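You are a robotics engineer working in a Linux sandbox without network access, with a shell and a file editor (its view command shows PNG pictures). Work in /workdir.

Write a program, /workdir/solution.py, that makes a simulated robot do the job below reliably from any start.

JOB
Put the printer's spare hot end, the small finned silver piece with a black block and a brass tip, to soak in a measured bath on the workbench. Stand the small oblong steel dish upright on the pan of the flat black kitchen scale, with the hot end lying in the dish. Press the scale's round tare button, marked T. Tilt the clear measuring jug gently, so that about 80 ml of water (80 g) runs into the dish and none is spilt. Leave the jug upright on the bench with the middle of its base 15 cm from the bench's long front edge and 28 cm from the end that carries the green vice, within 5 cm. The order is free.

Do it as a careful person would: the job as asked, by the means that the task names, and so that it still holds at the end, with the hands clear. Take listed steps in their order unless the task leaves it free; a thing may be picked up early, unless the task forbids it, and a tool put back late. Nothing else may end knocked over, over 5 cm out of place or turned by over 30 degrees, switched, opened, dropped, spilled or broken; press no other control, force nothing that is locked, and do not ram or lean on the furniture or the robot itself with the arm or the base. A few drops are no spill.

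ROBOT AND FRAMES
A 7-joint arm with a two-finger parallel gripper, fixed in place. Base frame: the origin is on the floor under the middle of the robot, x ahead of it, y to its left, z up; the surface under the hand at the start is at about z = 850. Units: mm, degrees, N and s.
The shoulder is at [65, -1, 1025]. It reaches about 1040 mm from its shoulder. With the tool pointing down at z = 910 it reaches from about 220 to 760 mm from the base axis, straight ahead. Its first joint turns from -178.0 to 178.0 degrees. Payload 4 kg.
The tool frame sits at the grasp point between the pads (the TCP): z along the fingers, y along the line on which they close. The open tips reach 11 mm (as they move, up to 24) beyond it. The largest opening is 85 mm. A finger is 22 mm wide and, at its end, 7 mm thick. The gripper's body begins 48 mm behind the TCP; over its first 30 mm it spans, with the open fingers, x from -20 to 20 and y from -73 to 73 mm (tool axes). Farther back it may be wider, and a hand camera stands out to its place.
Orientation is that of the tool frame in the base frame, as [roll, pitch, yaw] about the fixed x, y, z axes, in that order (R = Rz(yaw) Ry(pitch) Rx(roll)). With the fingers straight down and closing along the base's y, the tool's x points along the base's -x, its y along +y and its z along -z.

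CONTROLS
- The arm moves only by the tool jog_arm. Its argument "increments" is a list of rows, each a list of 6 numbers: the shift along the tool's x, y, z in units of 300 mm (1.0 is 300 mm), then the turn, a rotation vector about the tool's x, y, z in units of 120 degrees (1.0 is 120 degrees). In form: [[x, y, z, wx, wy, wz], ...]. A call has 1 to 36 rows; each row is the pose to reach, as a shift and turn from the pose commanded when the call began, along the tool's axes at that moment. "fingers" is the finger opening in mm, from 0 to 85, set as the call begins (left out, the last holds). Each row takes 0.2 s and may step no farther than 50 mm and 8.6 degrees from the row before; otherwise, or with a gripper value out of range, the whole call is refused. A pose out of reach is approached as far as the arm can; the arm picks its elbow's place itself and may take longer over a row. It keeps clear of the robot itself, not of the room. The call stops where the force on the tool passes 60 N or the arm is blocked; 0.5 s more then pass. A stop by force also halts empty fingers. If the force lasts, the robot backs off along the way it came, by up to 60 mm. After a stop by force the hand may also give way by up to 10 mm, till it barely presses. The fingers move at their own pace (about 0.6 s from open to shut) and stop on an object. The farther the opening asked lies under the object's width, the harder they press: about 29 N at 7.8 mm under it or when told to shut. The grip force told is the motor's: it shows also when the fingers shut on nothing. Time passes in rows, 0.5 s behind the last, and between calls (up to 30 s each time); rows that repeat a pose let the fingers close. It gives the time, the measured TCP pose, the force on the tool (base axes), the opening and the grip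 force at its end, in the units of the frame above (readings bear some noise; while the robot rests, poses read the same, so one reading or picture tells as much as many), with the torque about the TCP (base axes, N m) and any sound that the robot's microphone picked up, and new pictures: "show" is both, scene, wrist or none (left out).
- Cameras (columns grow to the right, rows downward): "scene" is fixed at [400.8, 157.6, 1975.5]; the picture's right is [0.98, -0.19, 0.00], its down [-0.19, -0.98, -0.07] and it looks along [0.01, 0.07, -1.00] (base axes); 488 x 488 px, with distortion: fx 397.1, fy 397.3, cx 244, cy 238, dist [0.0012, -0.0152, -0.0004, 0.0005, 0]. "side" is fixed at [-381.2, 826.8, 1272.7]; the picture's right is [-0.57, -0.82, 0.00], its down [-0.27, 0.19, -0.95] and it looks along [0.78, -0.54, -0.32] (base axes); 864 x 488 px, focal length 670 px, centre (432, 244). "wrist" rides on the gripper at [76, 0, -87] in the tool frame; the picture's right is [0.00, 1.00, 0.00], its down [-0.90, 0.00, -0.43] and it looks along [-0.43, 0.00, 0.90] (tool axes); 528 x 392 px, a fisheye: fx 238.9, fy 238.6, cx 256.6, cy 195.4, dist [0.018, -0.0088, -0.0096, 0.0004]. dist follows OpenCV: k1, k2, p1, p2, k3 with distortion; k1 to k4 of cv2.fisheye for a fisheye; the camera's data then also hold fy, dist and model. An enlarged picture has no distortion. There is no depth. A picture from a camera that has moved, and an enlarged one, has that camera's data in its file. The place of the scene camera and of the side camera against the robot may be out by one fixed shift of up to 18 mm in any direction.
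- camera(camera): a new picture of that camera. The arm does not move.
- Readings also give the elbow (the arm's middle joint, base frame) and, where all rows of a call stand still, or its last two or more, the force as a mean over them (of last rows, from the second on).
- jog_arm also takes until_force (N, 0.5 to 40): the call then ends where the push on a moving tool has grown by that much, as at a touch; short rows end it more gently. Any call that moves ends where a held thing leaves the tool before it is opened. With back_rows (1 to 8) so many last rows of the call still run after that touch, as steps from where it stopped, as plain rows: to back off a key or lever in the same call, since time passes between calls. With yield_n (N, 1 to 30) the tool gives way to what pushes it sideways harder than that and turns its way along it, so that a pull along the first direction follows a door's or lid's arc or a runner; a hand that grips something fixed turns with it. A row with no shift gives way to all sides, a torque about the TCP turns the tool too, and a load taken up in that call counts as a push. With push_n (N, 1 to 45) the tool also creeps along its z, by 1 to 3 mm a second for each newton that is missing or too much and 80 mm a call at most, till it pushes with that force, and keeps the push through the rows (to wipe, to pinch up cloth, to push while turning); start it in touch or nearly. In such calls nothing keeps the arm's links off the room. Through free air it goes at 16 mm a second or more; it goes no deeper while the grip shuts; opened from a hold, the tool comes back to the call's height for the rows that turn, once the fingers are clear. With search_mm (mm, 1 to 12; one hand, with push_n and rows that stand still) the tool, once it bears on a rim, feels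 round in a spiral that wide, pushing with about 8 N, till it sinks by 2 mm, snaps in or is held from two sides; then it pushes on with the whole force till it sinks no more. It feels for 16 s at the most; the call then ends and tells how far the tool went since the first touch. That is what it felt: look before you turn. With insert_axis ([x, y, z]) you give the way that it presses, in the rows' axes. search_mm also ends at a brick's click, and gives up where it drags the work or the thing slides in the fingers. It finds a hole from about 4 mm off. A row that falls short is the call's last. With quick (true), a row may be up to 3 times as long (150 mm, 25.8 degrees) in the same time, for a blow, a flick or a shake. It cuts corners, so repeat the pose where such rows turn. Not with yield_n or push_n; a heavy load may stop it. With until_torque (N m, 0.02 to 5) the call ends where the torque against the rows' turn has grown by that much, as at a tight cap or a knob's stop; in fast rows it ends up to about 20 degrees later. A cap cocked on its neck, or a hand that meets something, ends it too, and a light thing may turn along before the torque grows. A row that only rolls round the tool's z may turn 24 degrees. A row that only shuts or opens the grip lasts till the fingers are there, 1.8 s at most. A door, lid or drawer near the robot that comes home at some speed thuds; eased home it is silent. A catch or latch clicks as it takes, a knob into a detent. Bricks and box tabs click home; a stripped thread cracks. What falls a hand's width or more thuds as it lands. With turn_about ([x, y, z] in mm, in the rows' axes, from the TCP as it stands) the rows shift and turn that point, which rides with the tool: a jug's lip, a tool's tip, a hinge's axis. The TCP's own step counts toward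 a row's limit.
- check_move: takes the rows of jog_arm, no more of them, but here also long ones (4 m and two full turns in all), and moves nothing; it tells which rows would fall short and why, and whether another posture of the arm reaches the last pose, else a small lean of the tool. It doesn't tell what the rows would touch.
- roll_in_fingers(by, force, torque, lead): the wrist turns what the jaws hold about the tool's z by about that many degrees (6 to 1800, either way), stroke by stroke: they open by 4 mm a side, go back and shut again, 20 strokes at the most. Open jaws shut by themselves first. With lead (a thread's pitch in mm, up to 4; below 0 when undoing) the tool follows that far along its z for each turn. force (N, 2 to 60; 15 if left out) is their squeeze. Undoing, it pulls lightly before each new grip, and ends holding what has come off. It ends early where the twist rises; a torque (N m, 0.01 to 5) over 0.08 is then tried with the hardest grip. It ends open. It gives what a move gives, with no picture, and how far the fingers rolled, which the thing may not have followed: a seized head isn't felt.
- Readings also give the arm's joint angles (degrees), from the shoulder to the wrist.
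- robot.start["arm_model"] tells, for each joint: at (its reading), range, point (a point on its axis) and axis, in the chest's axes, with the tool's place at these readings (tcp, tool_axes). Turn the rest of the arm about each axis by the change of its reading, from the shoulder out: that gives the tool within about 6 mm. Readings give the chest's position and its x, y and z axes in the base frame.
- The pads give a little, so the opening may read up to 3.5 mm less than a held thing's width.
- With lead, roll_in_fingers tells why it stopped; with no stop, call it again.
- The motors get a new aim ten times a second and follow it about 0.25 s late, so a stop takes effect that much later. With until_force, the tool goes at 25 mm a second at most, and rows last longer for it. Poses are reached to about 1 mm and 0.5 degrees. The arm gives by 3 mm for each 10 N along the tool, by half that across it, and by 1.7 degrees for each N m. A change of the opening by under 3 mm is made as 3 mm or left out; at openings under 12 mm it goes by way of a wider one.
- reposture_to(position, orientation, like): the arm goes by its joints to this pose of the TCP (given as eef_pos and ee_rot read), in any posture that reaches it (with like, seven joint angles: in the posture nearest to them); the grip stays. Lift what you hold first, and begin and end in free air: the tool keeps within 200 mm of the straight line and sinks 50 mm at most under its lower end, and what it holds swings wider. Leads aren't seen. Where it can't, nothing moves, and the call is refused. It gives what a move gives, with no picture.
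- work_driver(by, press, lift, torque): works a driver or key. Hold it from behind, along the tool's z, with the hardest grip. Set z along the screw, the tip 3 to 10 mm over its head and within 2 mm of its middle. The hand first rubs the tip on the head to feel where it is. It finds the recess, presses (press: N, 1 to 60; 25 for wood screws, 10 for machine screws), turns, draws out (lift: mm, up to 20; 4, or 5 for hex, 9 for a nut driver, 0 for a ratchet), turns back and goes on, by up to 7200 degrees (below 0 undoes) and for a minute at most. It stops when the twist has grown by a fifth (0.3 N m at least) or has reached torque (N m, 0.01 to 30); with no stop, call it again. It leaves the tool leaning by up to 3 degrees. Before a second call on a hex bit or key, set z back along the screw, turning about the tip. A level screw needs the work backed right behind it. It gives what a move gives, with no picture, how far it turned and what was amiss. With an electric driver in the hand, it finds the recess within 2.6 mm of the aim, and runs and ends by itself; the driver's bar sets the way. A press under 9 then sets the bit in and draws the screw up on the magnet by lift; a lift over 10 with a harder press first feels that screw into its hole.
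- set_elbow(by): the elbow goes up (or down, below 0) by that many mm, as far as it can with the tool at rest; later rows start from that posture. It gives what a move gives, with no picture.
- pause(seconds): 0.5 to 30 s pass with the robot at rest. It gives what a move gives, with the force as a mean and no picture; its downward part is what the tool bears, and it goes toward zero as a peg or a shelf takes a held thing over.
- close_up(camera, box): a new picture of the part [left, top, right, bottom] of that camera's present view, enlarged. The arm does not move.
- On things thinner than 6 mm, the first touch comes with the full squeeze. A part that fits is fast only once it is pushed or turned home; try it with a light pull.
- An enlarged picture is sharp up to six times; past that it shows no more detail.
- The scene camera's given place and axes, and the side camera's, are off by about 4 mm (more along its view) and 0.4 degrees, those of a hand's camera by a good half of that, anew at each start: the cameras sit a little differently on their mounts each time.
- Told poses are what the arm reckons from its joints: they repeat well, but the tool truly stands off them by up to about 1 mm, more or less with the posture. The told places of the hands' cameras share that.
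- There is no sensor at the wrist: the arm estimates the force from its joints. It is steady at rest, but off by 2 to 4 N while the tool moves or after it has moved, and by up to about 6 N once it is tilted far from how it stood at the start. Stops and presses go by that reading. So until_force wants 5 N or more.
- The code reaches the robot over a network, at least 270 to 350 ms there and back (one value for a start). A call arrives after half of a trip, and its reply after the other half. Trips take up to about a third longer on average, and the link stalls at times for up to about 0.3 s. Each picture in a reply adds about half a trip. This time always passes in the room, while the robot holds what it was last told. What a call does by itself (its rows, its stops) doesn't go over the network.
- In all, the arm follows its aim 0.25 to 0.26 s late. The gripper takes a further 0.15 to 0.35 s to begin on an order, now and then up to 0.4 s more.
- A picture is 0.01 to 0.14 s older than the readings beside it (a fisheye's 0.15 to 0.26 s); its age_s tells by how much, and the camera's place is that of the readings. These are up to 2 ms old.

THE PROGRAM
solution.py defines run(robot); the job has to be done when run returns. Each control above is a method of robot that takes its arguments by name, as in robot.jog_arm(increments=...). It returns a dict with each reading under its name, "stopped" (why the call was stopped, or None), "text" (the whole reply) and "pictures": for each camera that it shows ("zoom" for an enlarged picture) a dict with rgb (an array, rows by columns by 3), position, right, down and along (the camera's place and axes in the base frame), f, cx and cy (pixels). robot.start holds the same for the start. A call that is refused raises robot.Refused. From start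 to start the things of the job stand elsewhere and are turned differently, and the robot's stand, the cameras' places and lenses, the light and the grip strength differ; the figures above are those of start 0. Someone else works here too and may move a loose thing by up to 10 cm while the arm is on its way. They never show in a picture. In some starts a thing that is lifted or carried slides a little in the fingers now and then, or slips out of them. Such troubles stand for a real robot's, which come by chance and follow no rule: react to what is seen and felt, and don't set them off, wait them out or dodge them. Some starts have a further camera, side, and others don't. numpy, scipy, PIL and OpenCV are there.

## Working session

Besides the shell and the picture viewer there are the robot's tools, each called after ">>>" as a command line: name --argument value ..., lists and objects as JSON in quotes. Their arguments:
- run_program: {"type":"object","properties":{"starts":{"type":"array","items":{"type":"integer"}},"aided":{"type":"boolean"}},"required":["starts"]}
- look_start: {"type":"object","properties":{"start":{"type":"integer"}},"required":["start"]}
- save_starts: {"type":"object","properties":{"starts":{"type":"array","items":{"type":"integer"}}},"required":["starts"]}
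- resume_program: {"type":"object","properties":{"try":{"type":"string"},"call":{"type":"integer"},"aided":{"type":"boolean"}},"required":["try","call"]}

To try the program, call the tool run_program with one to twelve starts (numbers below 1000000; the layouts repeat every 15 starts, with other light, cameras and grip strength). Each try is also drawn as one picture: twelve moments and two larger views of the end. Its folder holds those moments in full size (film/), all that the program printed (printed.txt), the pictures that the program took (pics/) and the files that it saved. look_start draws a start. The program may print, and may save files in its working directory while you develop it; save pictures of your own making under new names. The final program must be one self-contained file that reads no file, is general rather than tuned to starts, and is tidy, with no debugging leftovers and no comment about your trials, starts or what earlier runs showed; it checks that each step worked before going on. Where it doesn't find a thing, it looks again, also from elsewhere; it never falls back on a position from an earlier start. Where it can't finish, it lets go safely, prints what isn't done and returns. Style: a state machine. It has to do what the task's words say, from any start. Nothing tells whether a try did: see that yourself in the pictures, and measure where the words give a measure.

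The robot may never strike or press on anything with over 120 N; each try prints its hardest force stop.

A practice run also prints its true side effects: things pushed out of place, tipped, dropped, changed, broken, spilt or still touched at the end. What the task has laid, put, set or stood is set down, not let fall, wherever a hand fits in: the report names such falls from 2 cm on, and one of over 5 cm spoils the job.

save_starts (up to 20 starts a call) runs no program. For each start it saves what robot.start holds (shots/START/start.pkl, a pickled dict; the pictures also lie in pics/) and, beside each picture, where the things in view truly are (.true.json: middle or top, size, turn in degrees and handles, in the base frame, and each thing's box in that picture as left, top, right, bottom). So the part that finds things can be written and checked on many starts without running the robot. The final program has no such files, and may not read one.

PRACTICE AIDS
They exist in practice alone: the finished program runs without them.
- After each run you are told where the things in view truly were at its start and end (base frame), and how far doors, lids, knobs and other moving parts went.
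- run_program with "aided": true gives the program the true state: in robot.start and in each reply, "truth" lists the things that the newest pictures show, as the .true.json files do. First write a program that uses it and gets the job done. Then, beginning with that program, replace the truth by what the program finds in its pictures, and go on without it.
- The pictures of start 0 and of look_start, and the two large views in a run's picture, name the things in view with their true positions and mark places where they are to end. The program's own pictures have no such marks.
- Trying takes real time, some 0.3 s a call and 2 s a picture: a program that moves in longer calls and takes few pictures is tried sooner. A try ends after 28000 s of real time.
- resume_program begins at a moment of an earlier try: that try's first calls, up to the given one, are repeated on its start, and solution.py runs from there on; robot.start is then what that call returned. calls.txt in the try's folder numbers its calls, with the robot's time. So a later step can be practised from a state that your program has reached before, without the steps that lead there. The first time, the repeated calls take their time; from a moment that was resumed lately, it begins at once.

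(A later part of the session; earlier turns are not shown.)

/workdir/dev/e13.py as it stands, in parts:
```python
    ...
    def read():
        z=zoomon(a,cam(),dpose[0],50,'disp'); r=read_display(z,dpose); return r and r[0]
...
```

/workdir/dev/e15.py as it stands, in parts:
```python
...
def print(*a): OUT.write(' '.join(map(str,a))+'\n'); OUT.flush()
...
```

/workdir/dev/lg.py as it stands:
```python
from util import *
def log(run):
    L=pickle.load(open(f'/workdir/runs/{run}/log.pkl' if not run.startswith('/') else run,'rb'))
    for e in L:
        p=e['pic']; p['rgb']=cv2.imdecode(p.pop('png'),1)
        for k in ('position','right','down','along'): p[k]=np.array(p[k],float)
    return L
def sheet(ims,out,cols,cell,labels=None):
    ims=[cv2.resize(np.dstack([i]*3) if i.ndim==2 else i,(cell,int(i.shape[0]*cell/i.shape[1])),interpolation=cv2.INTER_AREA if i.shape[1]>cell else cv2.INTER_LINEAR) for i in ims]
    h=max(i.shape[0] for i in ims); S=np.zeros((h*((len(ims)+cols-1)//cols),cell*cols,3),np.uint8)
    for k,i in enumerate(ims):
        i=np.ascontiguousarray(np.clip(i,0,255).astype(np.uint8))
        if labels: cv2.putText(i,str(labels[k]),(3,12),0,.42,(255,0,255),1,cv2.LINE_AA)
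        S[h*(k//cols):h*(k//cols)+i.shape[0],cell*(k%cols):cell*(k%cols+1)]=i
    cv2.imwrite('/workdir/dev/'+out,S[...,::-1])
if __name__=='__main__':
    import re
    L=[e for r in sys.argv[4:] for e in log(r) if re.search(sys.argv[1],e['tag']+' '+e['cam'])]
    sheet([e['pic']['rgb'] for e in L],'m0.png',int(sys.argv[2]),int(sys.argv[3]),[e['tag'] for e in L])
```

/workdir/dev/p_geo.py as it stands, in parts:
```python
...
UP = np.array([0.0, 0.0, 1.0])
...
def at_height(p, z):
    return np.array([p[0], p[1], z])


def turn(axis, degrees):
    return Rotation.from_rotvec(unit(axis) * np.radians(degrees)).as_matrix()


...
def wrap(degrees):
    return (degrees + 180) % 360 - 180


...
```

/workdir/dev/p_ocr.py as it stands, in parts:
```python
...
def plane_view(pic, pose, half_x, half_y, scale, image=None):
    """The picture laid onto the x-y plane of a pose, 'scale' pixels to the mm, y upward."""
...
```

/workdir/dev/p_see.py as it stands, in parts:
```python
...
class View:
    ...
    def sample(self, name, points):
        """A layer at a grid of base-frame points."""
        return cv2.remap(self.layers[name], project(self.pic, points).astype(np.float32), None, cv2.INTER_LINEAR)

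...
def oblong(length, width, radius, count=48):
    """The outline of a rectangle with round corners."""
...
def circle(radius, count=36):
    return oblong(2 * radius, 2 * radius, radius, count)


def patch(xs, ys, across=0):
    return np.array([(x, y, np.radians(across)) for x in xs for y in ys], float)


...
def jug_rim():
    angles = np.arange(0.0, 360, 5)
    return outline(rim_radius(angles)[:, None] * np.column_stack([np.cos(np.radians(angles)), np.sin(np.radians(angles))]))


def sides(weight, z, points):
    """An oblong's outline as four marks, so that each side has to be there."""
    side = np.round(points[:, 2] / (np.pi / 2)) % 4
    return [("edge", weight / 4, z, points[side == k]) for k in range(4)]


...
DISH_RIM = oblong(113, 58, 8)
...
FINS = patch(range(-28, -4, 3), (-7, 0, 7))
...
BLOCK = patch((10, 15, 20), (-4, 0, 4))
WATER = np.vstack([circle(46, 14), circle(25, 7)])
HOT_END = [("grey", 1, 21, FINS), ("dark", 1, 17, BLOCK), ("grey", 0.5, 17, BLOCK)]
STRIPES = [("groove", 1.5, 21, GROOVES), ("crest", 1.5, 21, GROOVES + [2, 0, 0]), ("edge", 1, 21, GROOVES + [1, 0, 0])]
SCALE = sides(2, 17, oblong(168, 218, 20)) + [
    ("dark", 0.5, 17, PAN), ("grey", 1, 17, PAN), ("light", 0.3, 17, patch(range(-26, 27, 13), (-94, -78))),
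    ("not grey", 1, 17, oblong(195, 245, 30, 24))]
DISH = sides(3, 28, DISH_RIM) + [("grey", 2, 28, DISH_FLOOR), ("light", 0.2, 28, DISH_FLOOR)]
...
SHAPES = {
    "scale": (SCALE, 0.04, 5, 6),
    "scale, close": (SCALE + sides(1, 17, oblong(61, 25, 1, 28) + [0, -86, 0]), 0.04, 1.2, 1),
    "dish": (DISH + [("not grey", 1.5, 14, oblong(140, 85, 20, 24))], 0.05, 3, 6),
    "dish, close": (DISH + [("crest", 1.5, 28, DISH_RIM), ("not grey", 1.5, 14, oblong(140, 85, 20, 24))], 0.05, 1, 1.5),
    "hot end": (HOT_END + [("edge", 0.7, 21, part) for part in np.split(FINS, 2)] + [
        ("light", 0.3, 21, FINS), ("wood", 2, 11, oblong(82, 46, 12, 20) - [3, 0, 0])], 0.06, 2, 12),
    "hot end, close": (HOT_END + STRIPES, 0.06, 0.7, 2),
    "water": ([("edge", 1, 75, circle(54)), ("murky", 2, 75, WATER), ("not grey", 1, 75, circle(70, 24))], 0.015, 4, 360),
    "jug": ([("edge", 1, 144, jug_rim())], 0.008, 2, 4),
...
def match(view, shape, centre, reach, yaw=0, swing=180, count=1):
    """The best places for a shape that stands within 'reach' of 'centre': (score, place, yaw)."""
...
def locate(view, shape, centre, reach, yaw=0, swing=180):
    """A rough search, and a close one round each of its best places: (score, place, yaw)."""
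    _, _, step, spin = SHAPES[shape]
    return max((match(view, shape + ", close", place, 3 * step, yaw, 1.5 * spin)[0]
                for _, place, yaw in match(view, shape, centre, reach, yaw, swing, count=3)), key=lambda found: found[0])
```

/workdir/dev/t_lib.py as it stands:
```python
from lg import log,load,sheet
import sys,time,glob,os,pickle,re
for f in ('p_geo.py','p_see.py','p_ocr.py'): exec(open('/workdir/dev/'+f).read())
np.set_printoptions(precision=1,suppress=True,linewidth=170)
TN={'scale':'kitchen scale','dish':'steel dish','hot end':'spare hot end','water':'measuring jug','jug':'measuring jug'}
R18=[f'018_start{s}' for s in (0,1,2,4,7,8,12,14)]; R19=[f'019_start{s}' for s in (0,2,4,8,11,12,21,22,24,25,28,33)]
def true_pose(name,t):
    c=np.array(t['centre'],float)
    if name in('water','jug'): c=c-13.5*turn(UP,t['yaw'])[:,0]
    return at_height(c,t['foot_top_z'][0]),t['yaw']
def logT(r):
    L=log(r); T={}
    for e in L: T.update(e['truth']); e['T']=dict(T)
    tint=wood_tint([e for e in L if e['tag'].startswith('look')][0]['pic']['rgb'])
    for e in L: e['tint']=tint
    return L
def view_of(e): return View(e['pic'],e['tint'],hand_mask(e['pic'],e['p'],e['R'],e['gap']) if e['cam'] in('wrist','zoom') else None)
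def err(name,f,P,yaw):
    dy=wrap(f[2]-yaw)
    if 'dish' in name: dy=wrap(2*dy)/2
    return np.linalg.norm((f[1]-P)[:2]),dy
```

View /workdir/dev/m0.png

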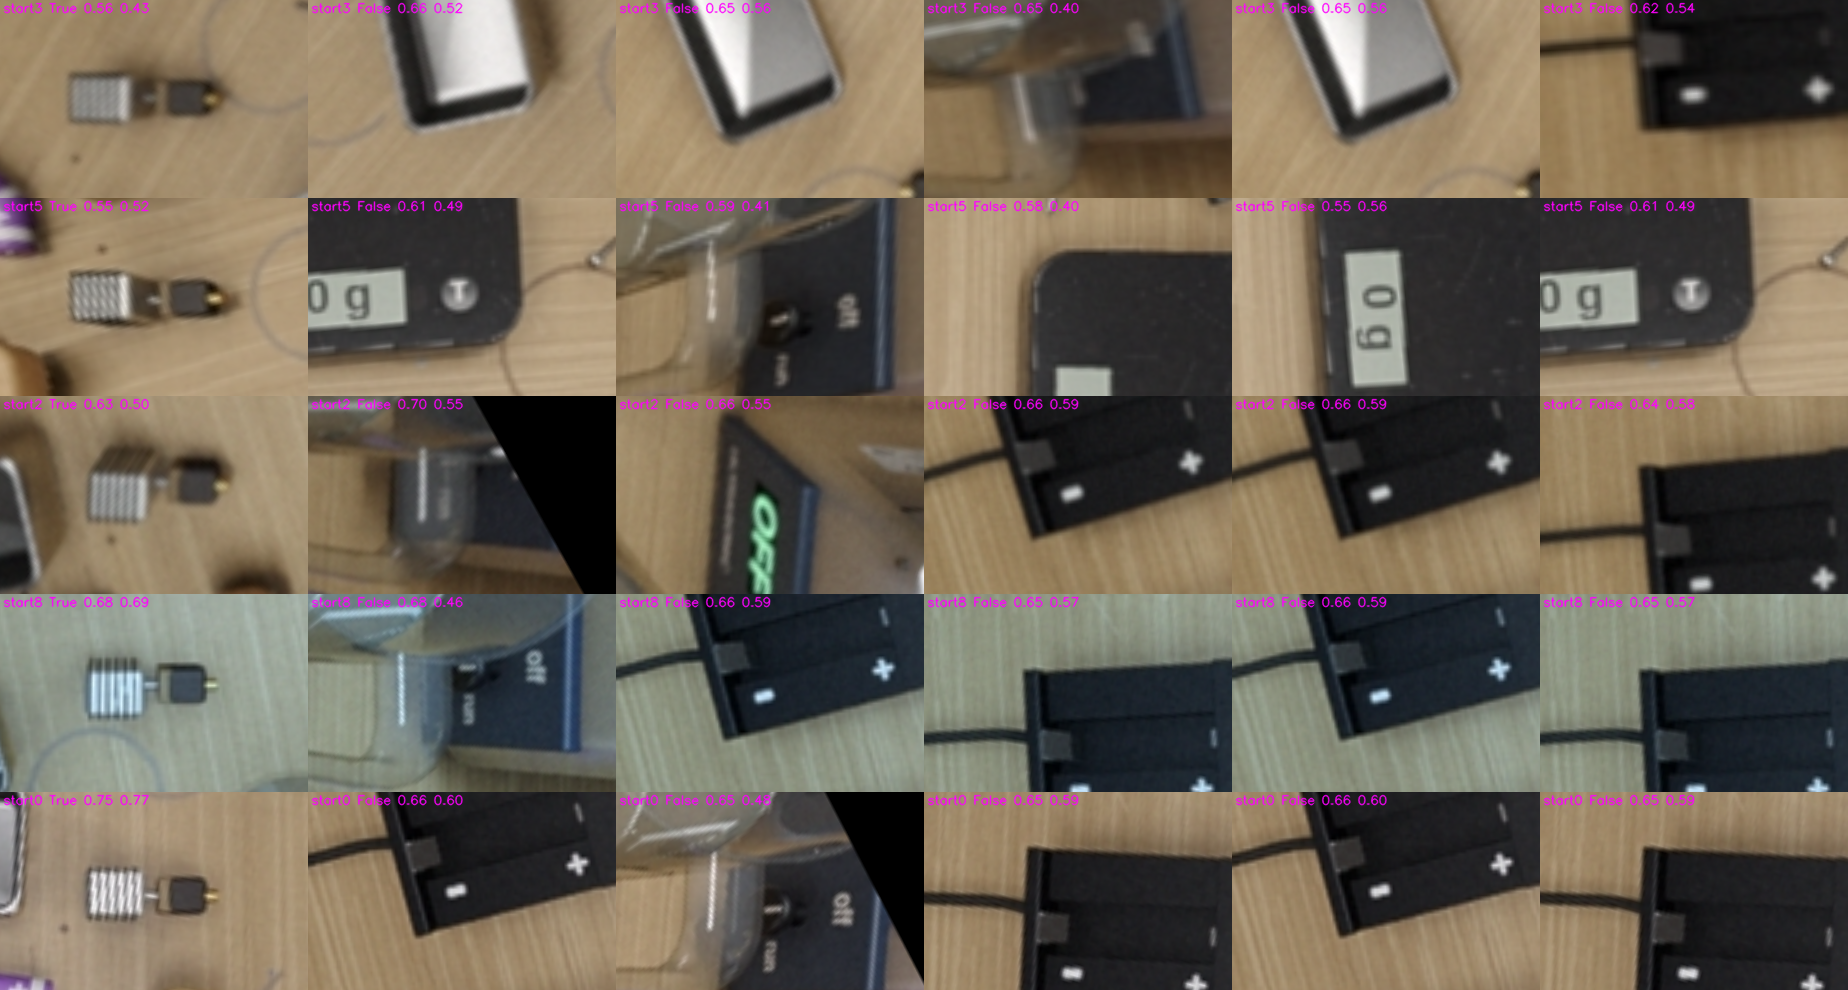

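View /workdir/dev/m1.png

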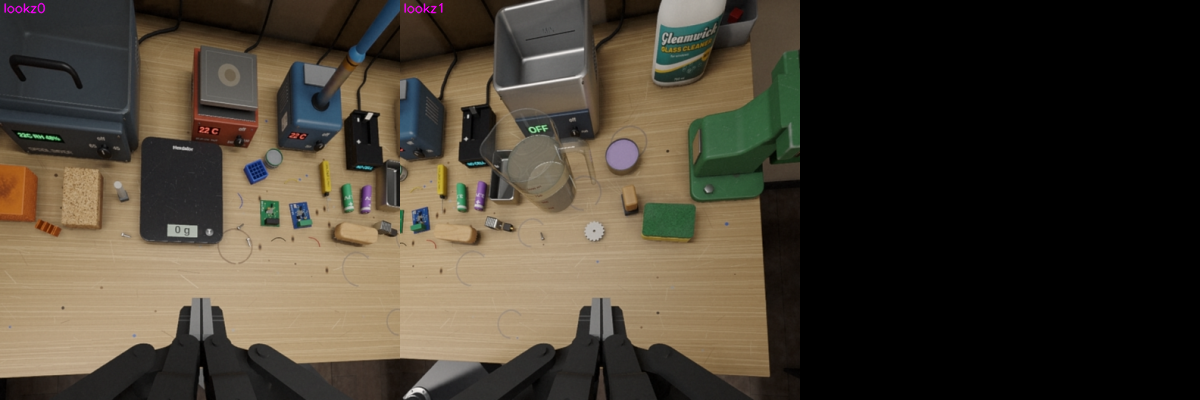

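```bash
cd /workdir/dev; python - <<'E'
s=open('p_see.py').read()
a=s.index('    "hot end": (HOT_END'); b=s.index('    "water": (')
s=s[:a]+'''    "hot end, far": (HOT_END + [("edge", 0.3, 21, FINS)] + sides(3, 11, oblong(80, 44, 12, 28) - [3, 0, 0], "wood"),
                     0.06, 2, 12),
    "hot end": (HOT_END + [("edge", 1.5, 21, part) for part in np.split(FINS, 3)], 0.08, 2, 10),
    "hot end, close": (HOT_END + STRIPES, 0.08, 0.7, 2),
'''+s[b:]
s=s.replace('''HOT_END = [("grey", 1, 21, FINS), ("dark", 1, 17, BLOCK), ("grey", 0.5, 17, BLOCK)]''','''HOT_END = [("grey", 1, 21, FINS), ("light", 0.5, 21, FINS), ("dark", 1, 17, BLOCK), ("grey", 0.5, 17, BLOCK)]''')
s=s.replace('''def sides(weight, z, points):''','''def sides(weight, z, points, layer="edge"):''').replace('''return [("edge", weight / 4, z,''','''return [(layer, weight / 4, z,''')
open('p_see.py','w').write(s)
E
cat > t1.py <<'E'
from t_lib import *
name=sys.argv[1]; shape=sys.argv[2]
for r in ['014_start3','016_start5']+R18:
    L=logT(r); E=[e for e in L if e['tag'].startswith('lookz')]
    t0=time.time(); P,yaw=true_pose(name,E[-1]['T'][TN[name]]); good=[];bad=[]
    for e in E:
        v=view_of(e); c=at_height(e['pic']['position'],850)
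        for f in match(v,shape,c,330,count=3):
            d,dy=err(name,f,P,yaw)
            (good if d<35 else bad).append((round(f[0],2),round(d),round(dy)))
    print(r,name,'good',sorted(good)[::-1],'bad',max(b[0] for b in bad),'%.1fs'%(time.time()-t0))
E
cat > t3.py <<'E'
from t_lib import *
name=sys.argv[1]; pat=sys.argv[2]; reach=float(sys.argv[3])
for r in R18+R19:
    L=logT(r); out=[]
    for e in L:
        if not re.search(pat,e['tag']) or e['cam'] in('scene','side'): continue
        P,yaw=true_pose(name,e['T'][TN[name]]); v=view_of(e); t0=time.time()
        f=locate(v,name,P+[9,-7,0],reach); d,dy=err(name,f,P,yaw)
        G=[match(v,name+', close',p,3*SHAPES[name][2],y,1.5*SHAPES[name][3])[0] for _,p,y in match(v,name,P,reach,count=4)]
        bad=max([g[0] for g in G if np.linalg.norm(g[1]-P)>15]+[0])
        out.append('%s %.2f/%.2f d%.0f y%.0f'%('' if P[2]<852 else 'z%d'%P[2],f[0],bad,d,dy))
    print(r,' |'.join(out))
E
(python t1.py 'hot end' 'hot end, far' > o1.txt &  python t3.py 'hot end' 'nearz spare|pre (hot|spare)|left (hot|spare)' 110 > o2.txt; wait); cat o1.txt o2.txt; python -c "
from t_lib import *
print([e['tag'] for e in log('018_start1')])"
```

```text
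014_start3 hot end good [(0.82, 4, -3), (0.8, 3, 9)] bad 0.72 2.7s
016_start5 hot end good [(0.78, 7, 0)] bad 0.66 1.9s
018_start0 hot end good [(0.9, 2, 4), (0.83, 7, 16), (0.7, 9, -8)] bad 0.7 2.9s
018_start1 hot end good [(0.83, 6, 16), (0.83, 1, 4), (0.82, 2, -8)] bad 0.69 2.5s
018_start2 hot end good [(0.86, 3, 11), (0.79, 5, -13)] bad 0.7 3.0s
018_start4 hot end good [(0.89, 4, -3), (0.83, 6, -3)] bad 0.75 2.6s
018_start7 hot end good [(0.88, 3, -3), (0.84, 10, -15), (0.81, 2, 9)] bad 0.69 2.3s
018_start8 hot end good [(0.85, 4, 13), (0.82, 3, -11)] bad 0.77 2.4s
018_start12 hot end good [(0.81, 10, -20), (0.79, 4, 4), (0.77, 4, 16)] bad 0.68 3.2s
018_start14 hot end good [(0.92, 2, -7), (0.86, 3, 17)] bad 0.7 3.1s
018_start0  0.79/0.57 d5 y-1 | 0.90/0.46 d3 y1 |z872 0.90/0.90 d36 y-180
018_start1  0.84/0.47 d4 y1 | 0.90/0.46 d1 y1 |z872 0.92/0.91 d1 y0
018_start2  0.84/0.61 d5 y0 | 0.86/0.43 d5 y0
018_start4  0.85/0.48 d3 y2 | 0.91/0.46 d4 y0 | 0.35/0.35 d162 y-94
018_start7  0.86/0.48 d1 y2 | 0.92/0.50 d2 y0 | 0.35/0.35 d162 y-93
018_start8  0.82/0.59 d1 y-4 | 0.84/0.47 d1 y0 | 0.35/0.35 d162 y132
018_start12  0.81/0.48 d2 y1 | 0.91/0.45 d2 y-1
018_start14  0.83/0.53 d1 y2 | 0.91/0.48 d1 y0 |z872 0.88/0.71 d2 y-1
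019_start0  0.79/0.55 d5 y1 | 0.79/0.42 d3 y1 |z872 0.90/0.90 d39 y-180
019_start2  0.84/0.60 d5 y2 | 0.83/0.44 d5 y0 |z868 0.83/0.85 d38 y-180
019_start4  0.83/0.48 d4 y2 | 0.88/0.46 d3 y0 |z872 0.88/0.92 d31 y178
019_start8  0.81/0.62 d1 y-2 | 0.82/0.42 d3 y0 |z872 0.69/0.70 d43 y88
019_start11  0.81/0.55 d4 y-2 | 0.76/0.38 d1 y-2 | 0.82/0.45 d2 y-1 | 0.69/0.54 d6 y3 |z872 0.67/0.67 d44 y88
019_start12  0.83/0.50 d2 y1 | 0.78/0.48 d1 y1 |z872 0.83/0.84 d34 y-180
019_start21  0.85/0.48 d3 y2 | 0.89/0.45 d5 y0 |z872 0.93/0.75 d4 y0
019_start22  0.84/0.49 d2 y2 | 0.88/0.45 d2 y0 |z872 0.91/0.91 d33 y-180
019_start24  0.85/0.48 d1 y2 | 0.88/0.46 d1 y0 |z872 0.91/0.92 d34 y-180
019_start25  0.80/0.49 d3 y2 | 0.77/0.44 d4 y0 |z868 0.61/0.62 d30 y179
019_start28  0.85/0.49 d3 y2 | 0.86/0.45 d1 y0 | 0.35/0.35 d162 y-117
019_start33  0.83/0.48 d0 y0 | 0.83/0.45 d2 y0 |z872 0.80/0.65 d2 y0
['start', 'start', 'start', 'look0', 'lookz0', 'look1', 'lookz1', 'look2', 'lookz2', 'near kitchen scale', 'nearz kitchen scale', 'near steel dish', 'nearz steel dish', 'pre dish', 'held dish', 'over dish', 'near spare hot end', 'nearz spare hot end', 'pre hot', 'held hot', 'over hot', 'left hot', 'near steel dish', 'nearz steel dish', 'tared', 'near measuring jug', 'nearz measuring jug', 'pre jug', 'grip jug', 'grip jug z', 'held jug', 'held jug z', 'held jug', 'held jug z', 'tilt jug', 'tilt jug z', 'held jug', 'held jug z', 'left jug']
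```

```bash
cd /workdir/dev; python - <<'E'
s=open('p_see.py').read()
a=s.index('    "dish": (DISH'); b=s.index('    "hot end, far"')
s=s[:a]+'''    "dish, far": (DISH + [("not grey", 1.5, 14, oblong(140, 85, 20, 24))], 0.05, 3, 6),
    "dish": (DISH + sides(1.5, 28, DISH_RIM, "crest"), 0.05, 2, 4),
    "dish, close": (DISH + sides(3, 28, DISH_RIM, "crest"), 0.05, 1, 1),
'''+s[b:]
s=s.replace('(HOT_END + STRIPES, 0.08, 0.7, 2)','(HOT_END + STRIPES + [("not grey", 0.4, 13, patch((5, 28, 30), (-1, 1)))], 0.08, 0.7, 2)')
s=s.replace('''(HOT_END + [("edge", 1.5, 21, part) for part in np.split(FINS, 3)], 0.08, 2, 10)''','''(HOT_END + BRASS + [("edge", 1.5, 21, part) for part in np.split(FINS, 3)], 0.08, 2, 10)''')
s=s.replace('''STRIPES + [("not grey", 0.4, 13, patch((5, 28, 30), (-1, 1)))]''','BRASS + STRIPES').replace('STRIPES = [','BRASS = [("not grey", 0.5, 13, patch((5, 28, 30), (-1, 1)))]\nSTRIPES = [')
s=s.replace('''    "scale": (SCALE, 0.04, 5, 6),''','''    "scale, far": (SCALE, 0.04, 5, 6),
    "scale": (SCALE, 0.04, 4, 4),''').replace('"water": (','"jug, far": (')
open('p_see.py','w').write(s)
E
cat > t4.py <<'E'
from t_lib import *
for r in R18+R19:
    L=logT(r); out=[]
    hs=[e for e in L if e['tag']=='held spare hot end']
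    for e in L:
        if not (re.search('nearz steel|pre dish|over hot|left hot',e['tag']) or (hs and e is hs[-1])): continue
        P,yaw=true_pose('dish',e['T'][TN['dish']]); v=view_of(e); t0=time.time()
        G=[match(v,'dish, close',p,6,y,6)[0] for _,p,y in match(v,'dish',P+[9,-7,0],100,swing=90,count=3)]
        f=max(G,key=lambda g:g[0]); d,dy=err('dish',f,P,yaw)
        bad=max([g[0] for g in G if np.linalg.norm(g[1]-P)>15]+[0])
        out.append('%s%s %.2f/%.2f d%.0f y%.0f'%(e['tag'][:4],'' if P[2]<852 else '^',f[0],bad,d,dy))
    print(r,' |'.join(out))
E
(python t4.py > o1.txt &  (python t3.py 'hot end' 'left (hot|spare)' 60 | grep z8; python t3.py jug 'nearz meas|pre jug' 60) > o2.txt; wait); cat o1.txt o2.txt
```

```text
018_start0 near 0.84/0.44 d4 y0 |pre  0.68/0.43 d4 y1 |over^ 0.68/0.50 d4 y0 |left^ 0.68/0.53 d4 y-1 |near^ 0.88/0.47 d3 y0
018_start1 near 0.81/0.45 d1 y1 |pre  0.68/0.38 d2 y1 |over^ 0.68/0.54 d1 y2 |left^ 0.61/0.54 d2 y2 |near^ 0.83/0.47 d1 y0
018_start2 near 0.82/0.42 d6 y0 |pre  0.65/0.39 d6 y0
018_start4 near 0.71/0.39 d2 y-1 |pre  0.64/0.39 d3 y-1 |over^ 0.59/0.51 d3 y-1 |left^ 0.55/0.48 d3 y2 |near^ 0.64/0.44 d4 y-3
018_start7 near 0.81/0.42 d2 y0 |pre  0.70/0.36 d1 y0 |over^ 0.64/0.50 d2 y0 |left^ 0.65/0.53 d2 y0 |near^ 0.88/0.47 d2 y0
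018_start8 near 0.76/0.37 d1 y0 |pre  0.62/0.37 d3 y0 |over^ 0.63/0.49 d1 y0 |left^ 0.60/0.54 d1 y1 |near^ 0.83/0.45 d1 y0
018_start12 near 0.76/0.41 d1 y0 |pre  0.57/0.57 d21 y1
018_start14 near 0.85/0.45 d0 y0 |pre  0.67/0.47 d0 y0 |over^ 0.63/0.48 d1 y1 |left^ 0.64/0.54 d1 y0 |near^ 0.90/0.48 d1 y0
019_start0 pre  0.66/0.43 d4 y0 |held^ 0.62/0.54 d4 y-2 |left^ 0.61/0.49 d3 y-1
019_start2 pre  0.70/0.48 d5 y1 |pre  0.68/0.42 d5 y2 |held 0.35/0.35 d149 y43 |left 0.35/0.35 d149 y43
019_start4 pre  0.65/0.39 d4 y-1 |held^ 0.50/0.50 d37 y-88 |left^ 0.50/0.48 d10 y0
019_start8 pre  0.61/0.37 d2 y0 |held^ 0.62/0.51 d2 y0 |left^ 0.60/0.47 d4 y-3
019_start11 pre  0.68/0.42 d2 y1 |pre  0.64/0.43 d1 y0 |held^ 0.69/0.56 d1 y0 |left^ 0.67/0.54 d1 y1
019_start12 pre  0.69/0.69 d37 y-1 |pre  0.68/0.35 d1 y0 |held^ 0.62/0.49 d2 y1 |left^ 0.62/0.48 d0 y-3
019_start21 pre  0.63/0.41 d1 y0 |held^ 0.51/0.48 d3 y-1 |left^ 0.50/0.50 d43 y-89
019_start22 pre  0.69/0.35 d2 y-1 |held^ 0.52/0.51 d1 y0 |left^ 0.51/0.48 d2 y-1
019_start24 pre  0.61/0.38 d2 y1 |held^ 0.50/0.50 d41 y-90 |left^ 0.50/0.47 d1 y2
019_start25 pre  0.60/0.39 d4 y-1 |held^ 0.49/0.49 d17 y1 |left^ 0.55/0.49 d3 y1
019_start28 pre  0.62/0.40 d2 y-1 |held^ 0.53/0.53 d39 y-88 |left^ 0.53/0.53 d40 y-90
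019_start33 pre  0.63/0.36 d1 y0 |held^ 0.49/0.49 d3 y1 |left^ 0.50/0.50 d90 y-1
018_start0 z872 0.82/0.83 d41 y178
018_start1 z872 0.93/0.89 d1 y0
018_start14 z872 0.88/0.71 d2 y-1
019_start0 z872 0.84/0.84 d39 y-180
019_start2 z868 0.82/0.78 d9 y0
019_start4 z872 0.83/0.85 d31 y178
019_start8 z872 0.87/0.63 d2 y0
019_start11 z872 0.78/0.62 d0 y0
019_start12 z872 0.80/0.74 d2 y0
019_start21 z872 0.90/0.74 d4 y0
019_start22 z872 0.86/0.80 d4 y0
019_start24 z872 0.87/0.86 d34 y-180
019_start25 z868 0.54/0.54 d34 y177
019_start33 z872 0.85/0.67 d2 y0
018_start0  0.67/0.31 d4 y-1 | 0.49/0.37 d4 y-48
018_start1  0.69/0.33 d1 y-3 | 0.48/0.34 d2 y-47
018_start2 
018_start4  0.64/0.35 d4 y6
018_start7  0.69/0.34 d2 y-1 | 0.48/0.35 d3 y-48
018_start8  0.66/0.31 d2 y-5
018_start12 
018_start14  0.71/0.31 d1 y-1 | 0.47/0.35 d3 y-48
019_start0  0.69/0.33 d4 y1 | 0.51/0.37 d4 y-68
019_start2  0.65/0.33 d6 y-35 | 0.66/0.34 d7 y-37 | 0.66/0.34 d7 y-35
019_start4  0.65/0.30 d4 y-5 | 0.64/0.35 d4 y-5
019_start8  0.65/0.31 d2 y-4
019_start11  0.71/0.30 d2 y1 | 0.42/0.38 d1 y-71
019_start12  0.68/0.31 d2 y-3 | 0.50/0.35 d2 y-7
019_start21  0.65/0.32 d3 y-5 | 0.64/0.30 d4 y-9 | 0.63/0.29 d3 y-5
019_start22  0.71/0.32 d3 y2 | 0.46/0.37 d1 y-69
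019_start24  0.63/0.31 d3 y-10
019_start25  0.58/0.35 d6 y-10 | 0.42/0.37 d6 y-73
019_start28  0.67/0.31 d3 y-3 | 0.51/0.38 d3 y-77
019_start33  0.68/0.29 d1 y-4 | 0.69/0.28 d1 y1 | 0.68/0.30 d1 y1
```

```bash
cd /workdir/dev; cat > v3.py <<'E'
from t_lib import *
ims=[];lab=[]
for r in ['018_start0','018_start4','019_start2','019_start21','019_start24','019_start25','019_start11','019_start33']:
    L=logT(r); e=[e for e in L if e['tag'].startswith('nearz meas')][0]
    P,yaw=true_pose('jug',e['T'][TN['jug']]); v=view_of(e); f=locate(v,'jug',P,40)
    im=plane_view(e['pic'],(f[1]+144*UP,turn(UP,yaw)),110,85,3).astype(np.float32)
    g=im.mean(2); g=np.clip(128+6*(g-cv2.GaussianBlur(g,(0,0),5)),0,255); im=np.dstack([g]*3)
    for x,y,_ in jug_rim()[::2]: cv2.circle(im,(int((x+110)*3),int((85-y)*3)),1,(255,0,0),-1)
    ims.append(im); lab.append('%s %d'%(r,wrap(f[2]-yaw)))
sheet(ims,'m0.png',3,660,lab)
E
python v3.py
```

```text
(no output)
```

View /workdir/dev/m0.png

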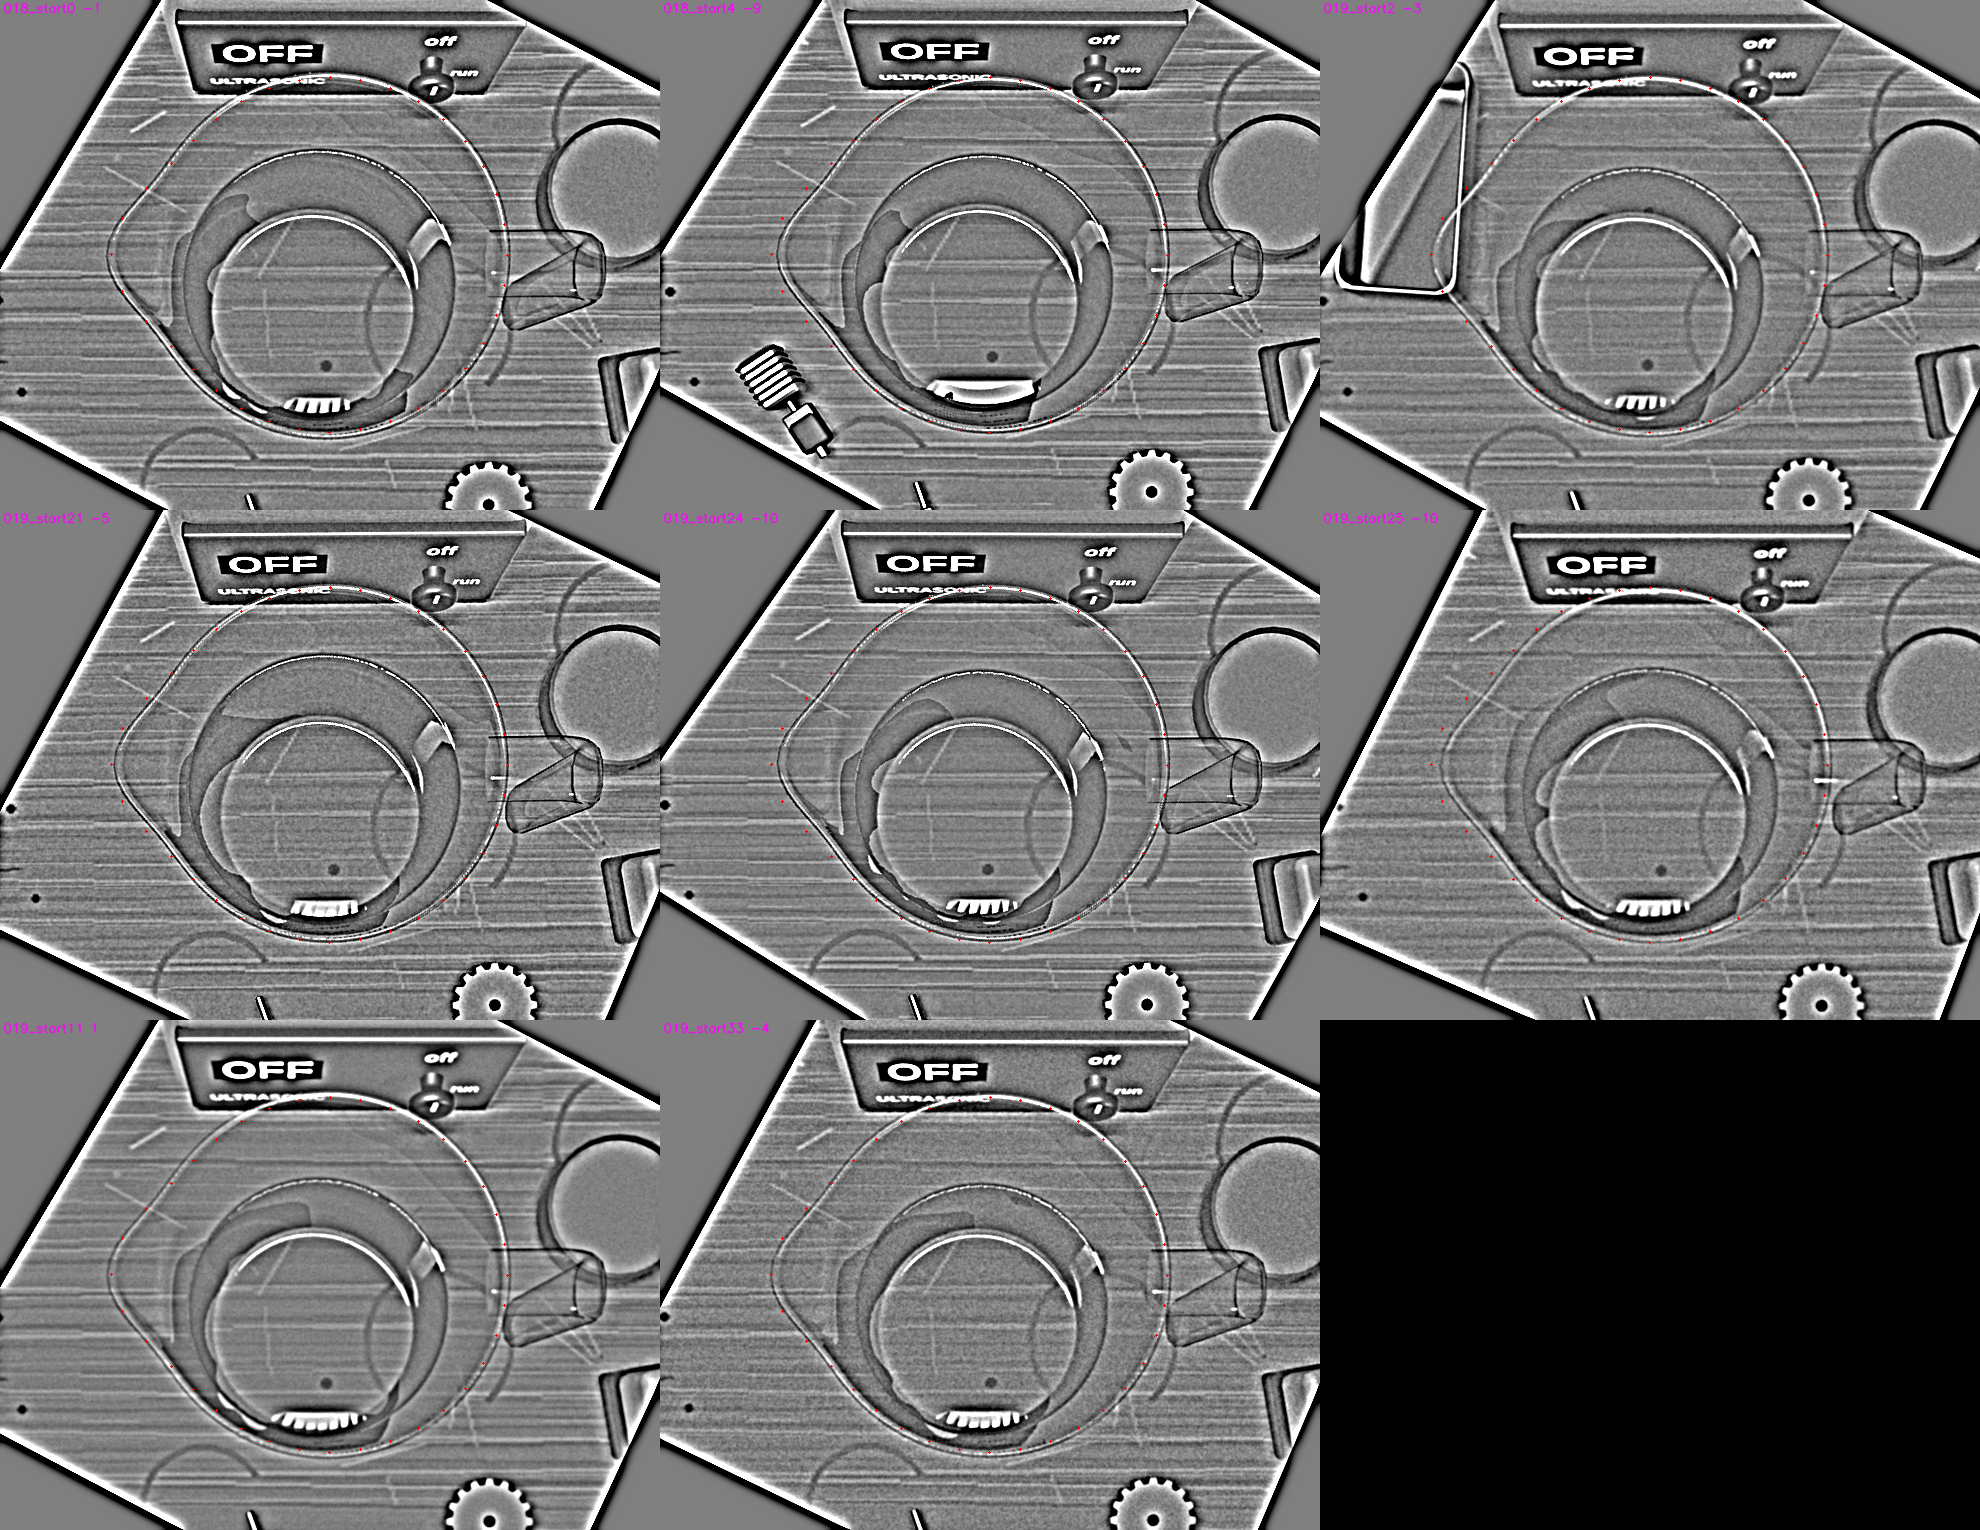

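```bash
cd /workdir/dev; cat > v4.py <<'E'
from t_lib import *
ang=np.arange(0,360,1.); rad=np.arange(40,100,.25); acc=[]; tops=[]
for r in R18+R19:
    L=logT(r); E=[e for e in L if e['tag'].startswith('nearz meas')]
    if not E: continue
    e=E[0]; P,yaw=true_pose('jug',e['T'][TN['jug']]); v=view_of(e)
    sh=v.layers['shade']; hp=sh-cv2.GaussianBlur(sh,(0,0),3); v.layers['hp']=hp
    g=cv2.GaussianBlur(sh,(0,0),.8); en=np.hypot(*np.gradient(g)); v.layers['en']=cv2.GaussianBlur(np.minimum(en,.02),(0,0),1.5)
    def polar(x,name,A,Rr):
        a=np.radians(A+yaw); return v.sample(name,P+[x[0],x[1],144+x[2]]+Rr[:,None,None]*np.stack([np.cos(a),np.sin(a),0*a],-1))
    A=np.r_[np.arange(15,125,2.),np.arange(235,345,2.)]
    f=locate(v,'jug',P,30); best=min((minimize(lambda x:-polar(x,'en',A,np.array([59.])).mean()*100,[*(f[1]-P)[:2],z],method='Nelder-Mead',options=dict(initial_simplex=np.array([*(f[1]-P)[:2],z])+np.vstack([np.zeros(3),np.diag([1,1,3])]))) for z in(-5,0,5)),key=lambda o:o.fun)
    print(r,best.x,round(best.fun,2),e['pic']['position']-P); acc.append(polar(best.x,'en',ang,rad)); tops.append(plane_view(e['pic'],(P+[*best.x[:2],144+best.x[2]],turn(UP,yaw)),110,85,4,hp))
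M=np.mean(acc,0); sel=(rad>55)&(rad<80)
print([(int(a-180),float(rad[sel][M[sel,int(a)].argmax()])) for a in range(120,241,5)])
sheet([np.clip(M*12000,0,255)[::-1],np.clip(128+np.mean(tops,0)*2500,0,255)],'m0.png',2,880)
E
python v4.py
```

```text
018_start0 [3.2 2.2 2.2] -1.91 [-48.4 -26.4 401.1]
018_start1 [ 1.   0.7 -1.1] -1.93 [-45.1 -30.9 399.9]
018_start4 [-2.7  0.2 -3.8] -1.92 [-48.6 -27.2 398.5]
018_start7 [ 0.1  2.6 -0.1] -1.92 [-47.2 -31.  402.3]
018_start8 [-1.   2.4 -1.3] -1.9 [-49.8 -21.  401.1]
018_start14 [0.  1.  1.7] -1.92 [-48.4 -27.  402. ]
019_start0 [3.1 2.7 3.2] -1.91 [-49.3 -28.5 401.1]
019_start2 [ 3.8  5.5 -2. ] -1.89 [-45.8 -24.8 397.8]
019_start4 [-3.   0.1 -4.2] -1.91 [-48.7 -25.7 400.6]
019_start8 [-0.8  1.9 -3.3] -1.9 [-50.9 -24.1 402.2]
019_start11 [1.4 1.6 1.1] -1.85 [-48.8 -27.2 402. ]
019_start12 [-1.4  0.1 -2.4] -1.91 [-46.4 -30.9 398.9]
019_start21 [ 1.1  3.9 -2.7] -1.93 [-46.1 -27.8 398.3]
019_start22 [1.  2.9 1.7] -1.91 [-46.5 -29.8 401. ]
019_start24 [ 0.   2.5 -4. ] -1.92 [-51.5 -24.8 398.9]
019_start25 [-2.5  2.8 -7.6] -1.87 [-46.1 -31.1 401.3]
019_start28 [ 0.2  4.5 -1.7] -1.91 [-49.1 -27.6 400.8]
019_start33 [ 0.   1.  -0.5] -1.88 [-47.1 -28.7 400.4]
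[(-60, 67.0), (-55, 66.25), (-50, 59.0), (-45, 59.0), (-40, 59.0), (-35, 59.25), (-30, 59.75), (-25, 60.5), (-20, 62.25), (-15, 65.0), (-10, 67.75), (-5, 70.0), (0, 72.75), (5, 70.25), (10, 67.5), (15, 65.0), (20, 62.25), (25, 60.5), (30, 59.75), (35, 59.25), (40, 59.0), (45, 59.0), (50, 59.0), (55, 59.0), (60, 59.0)]
```

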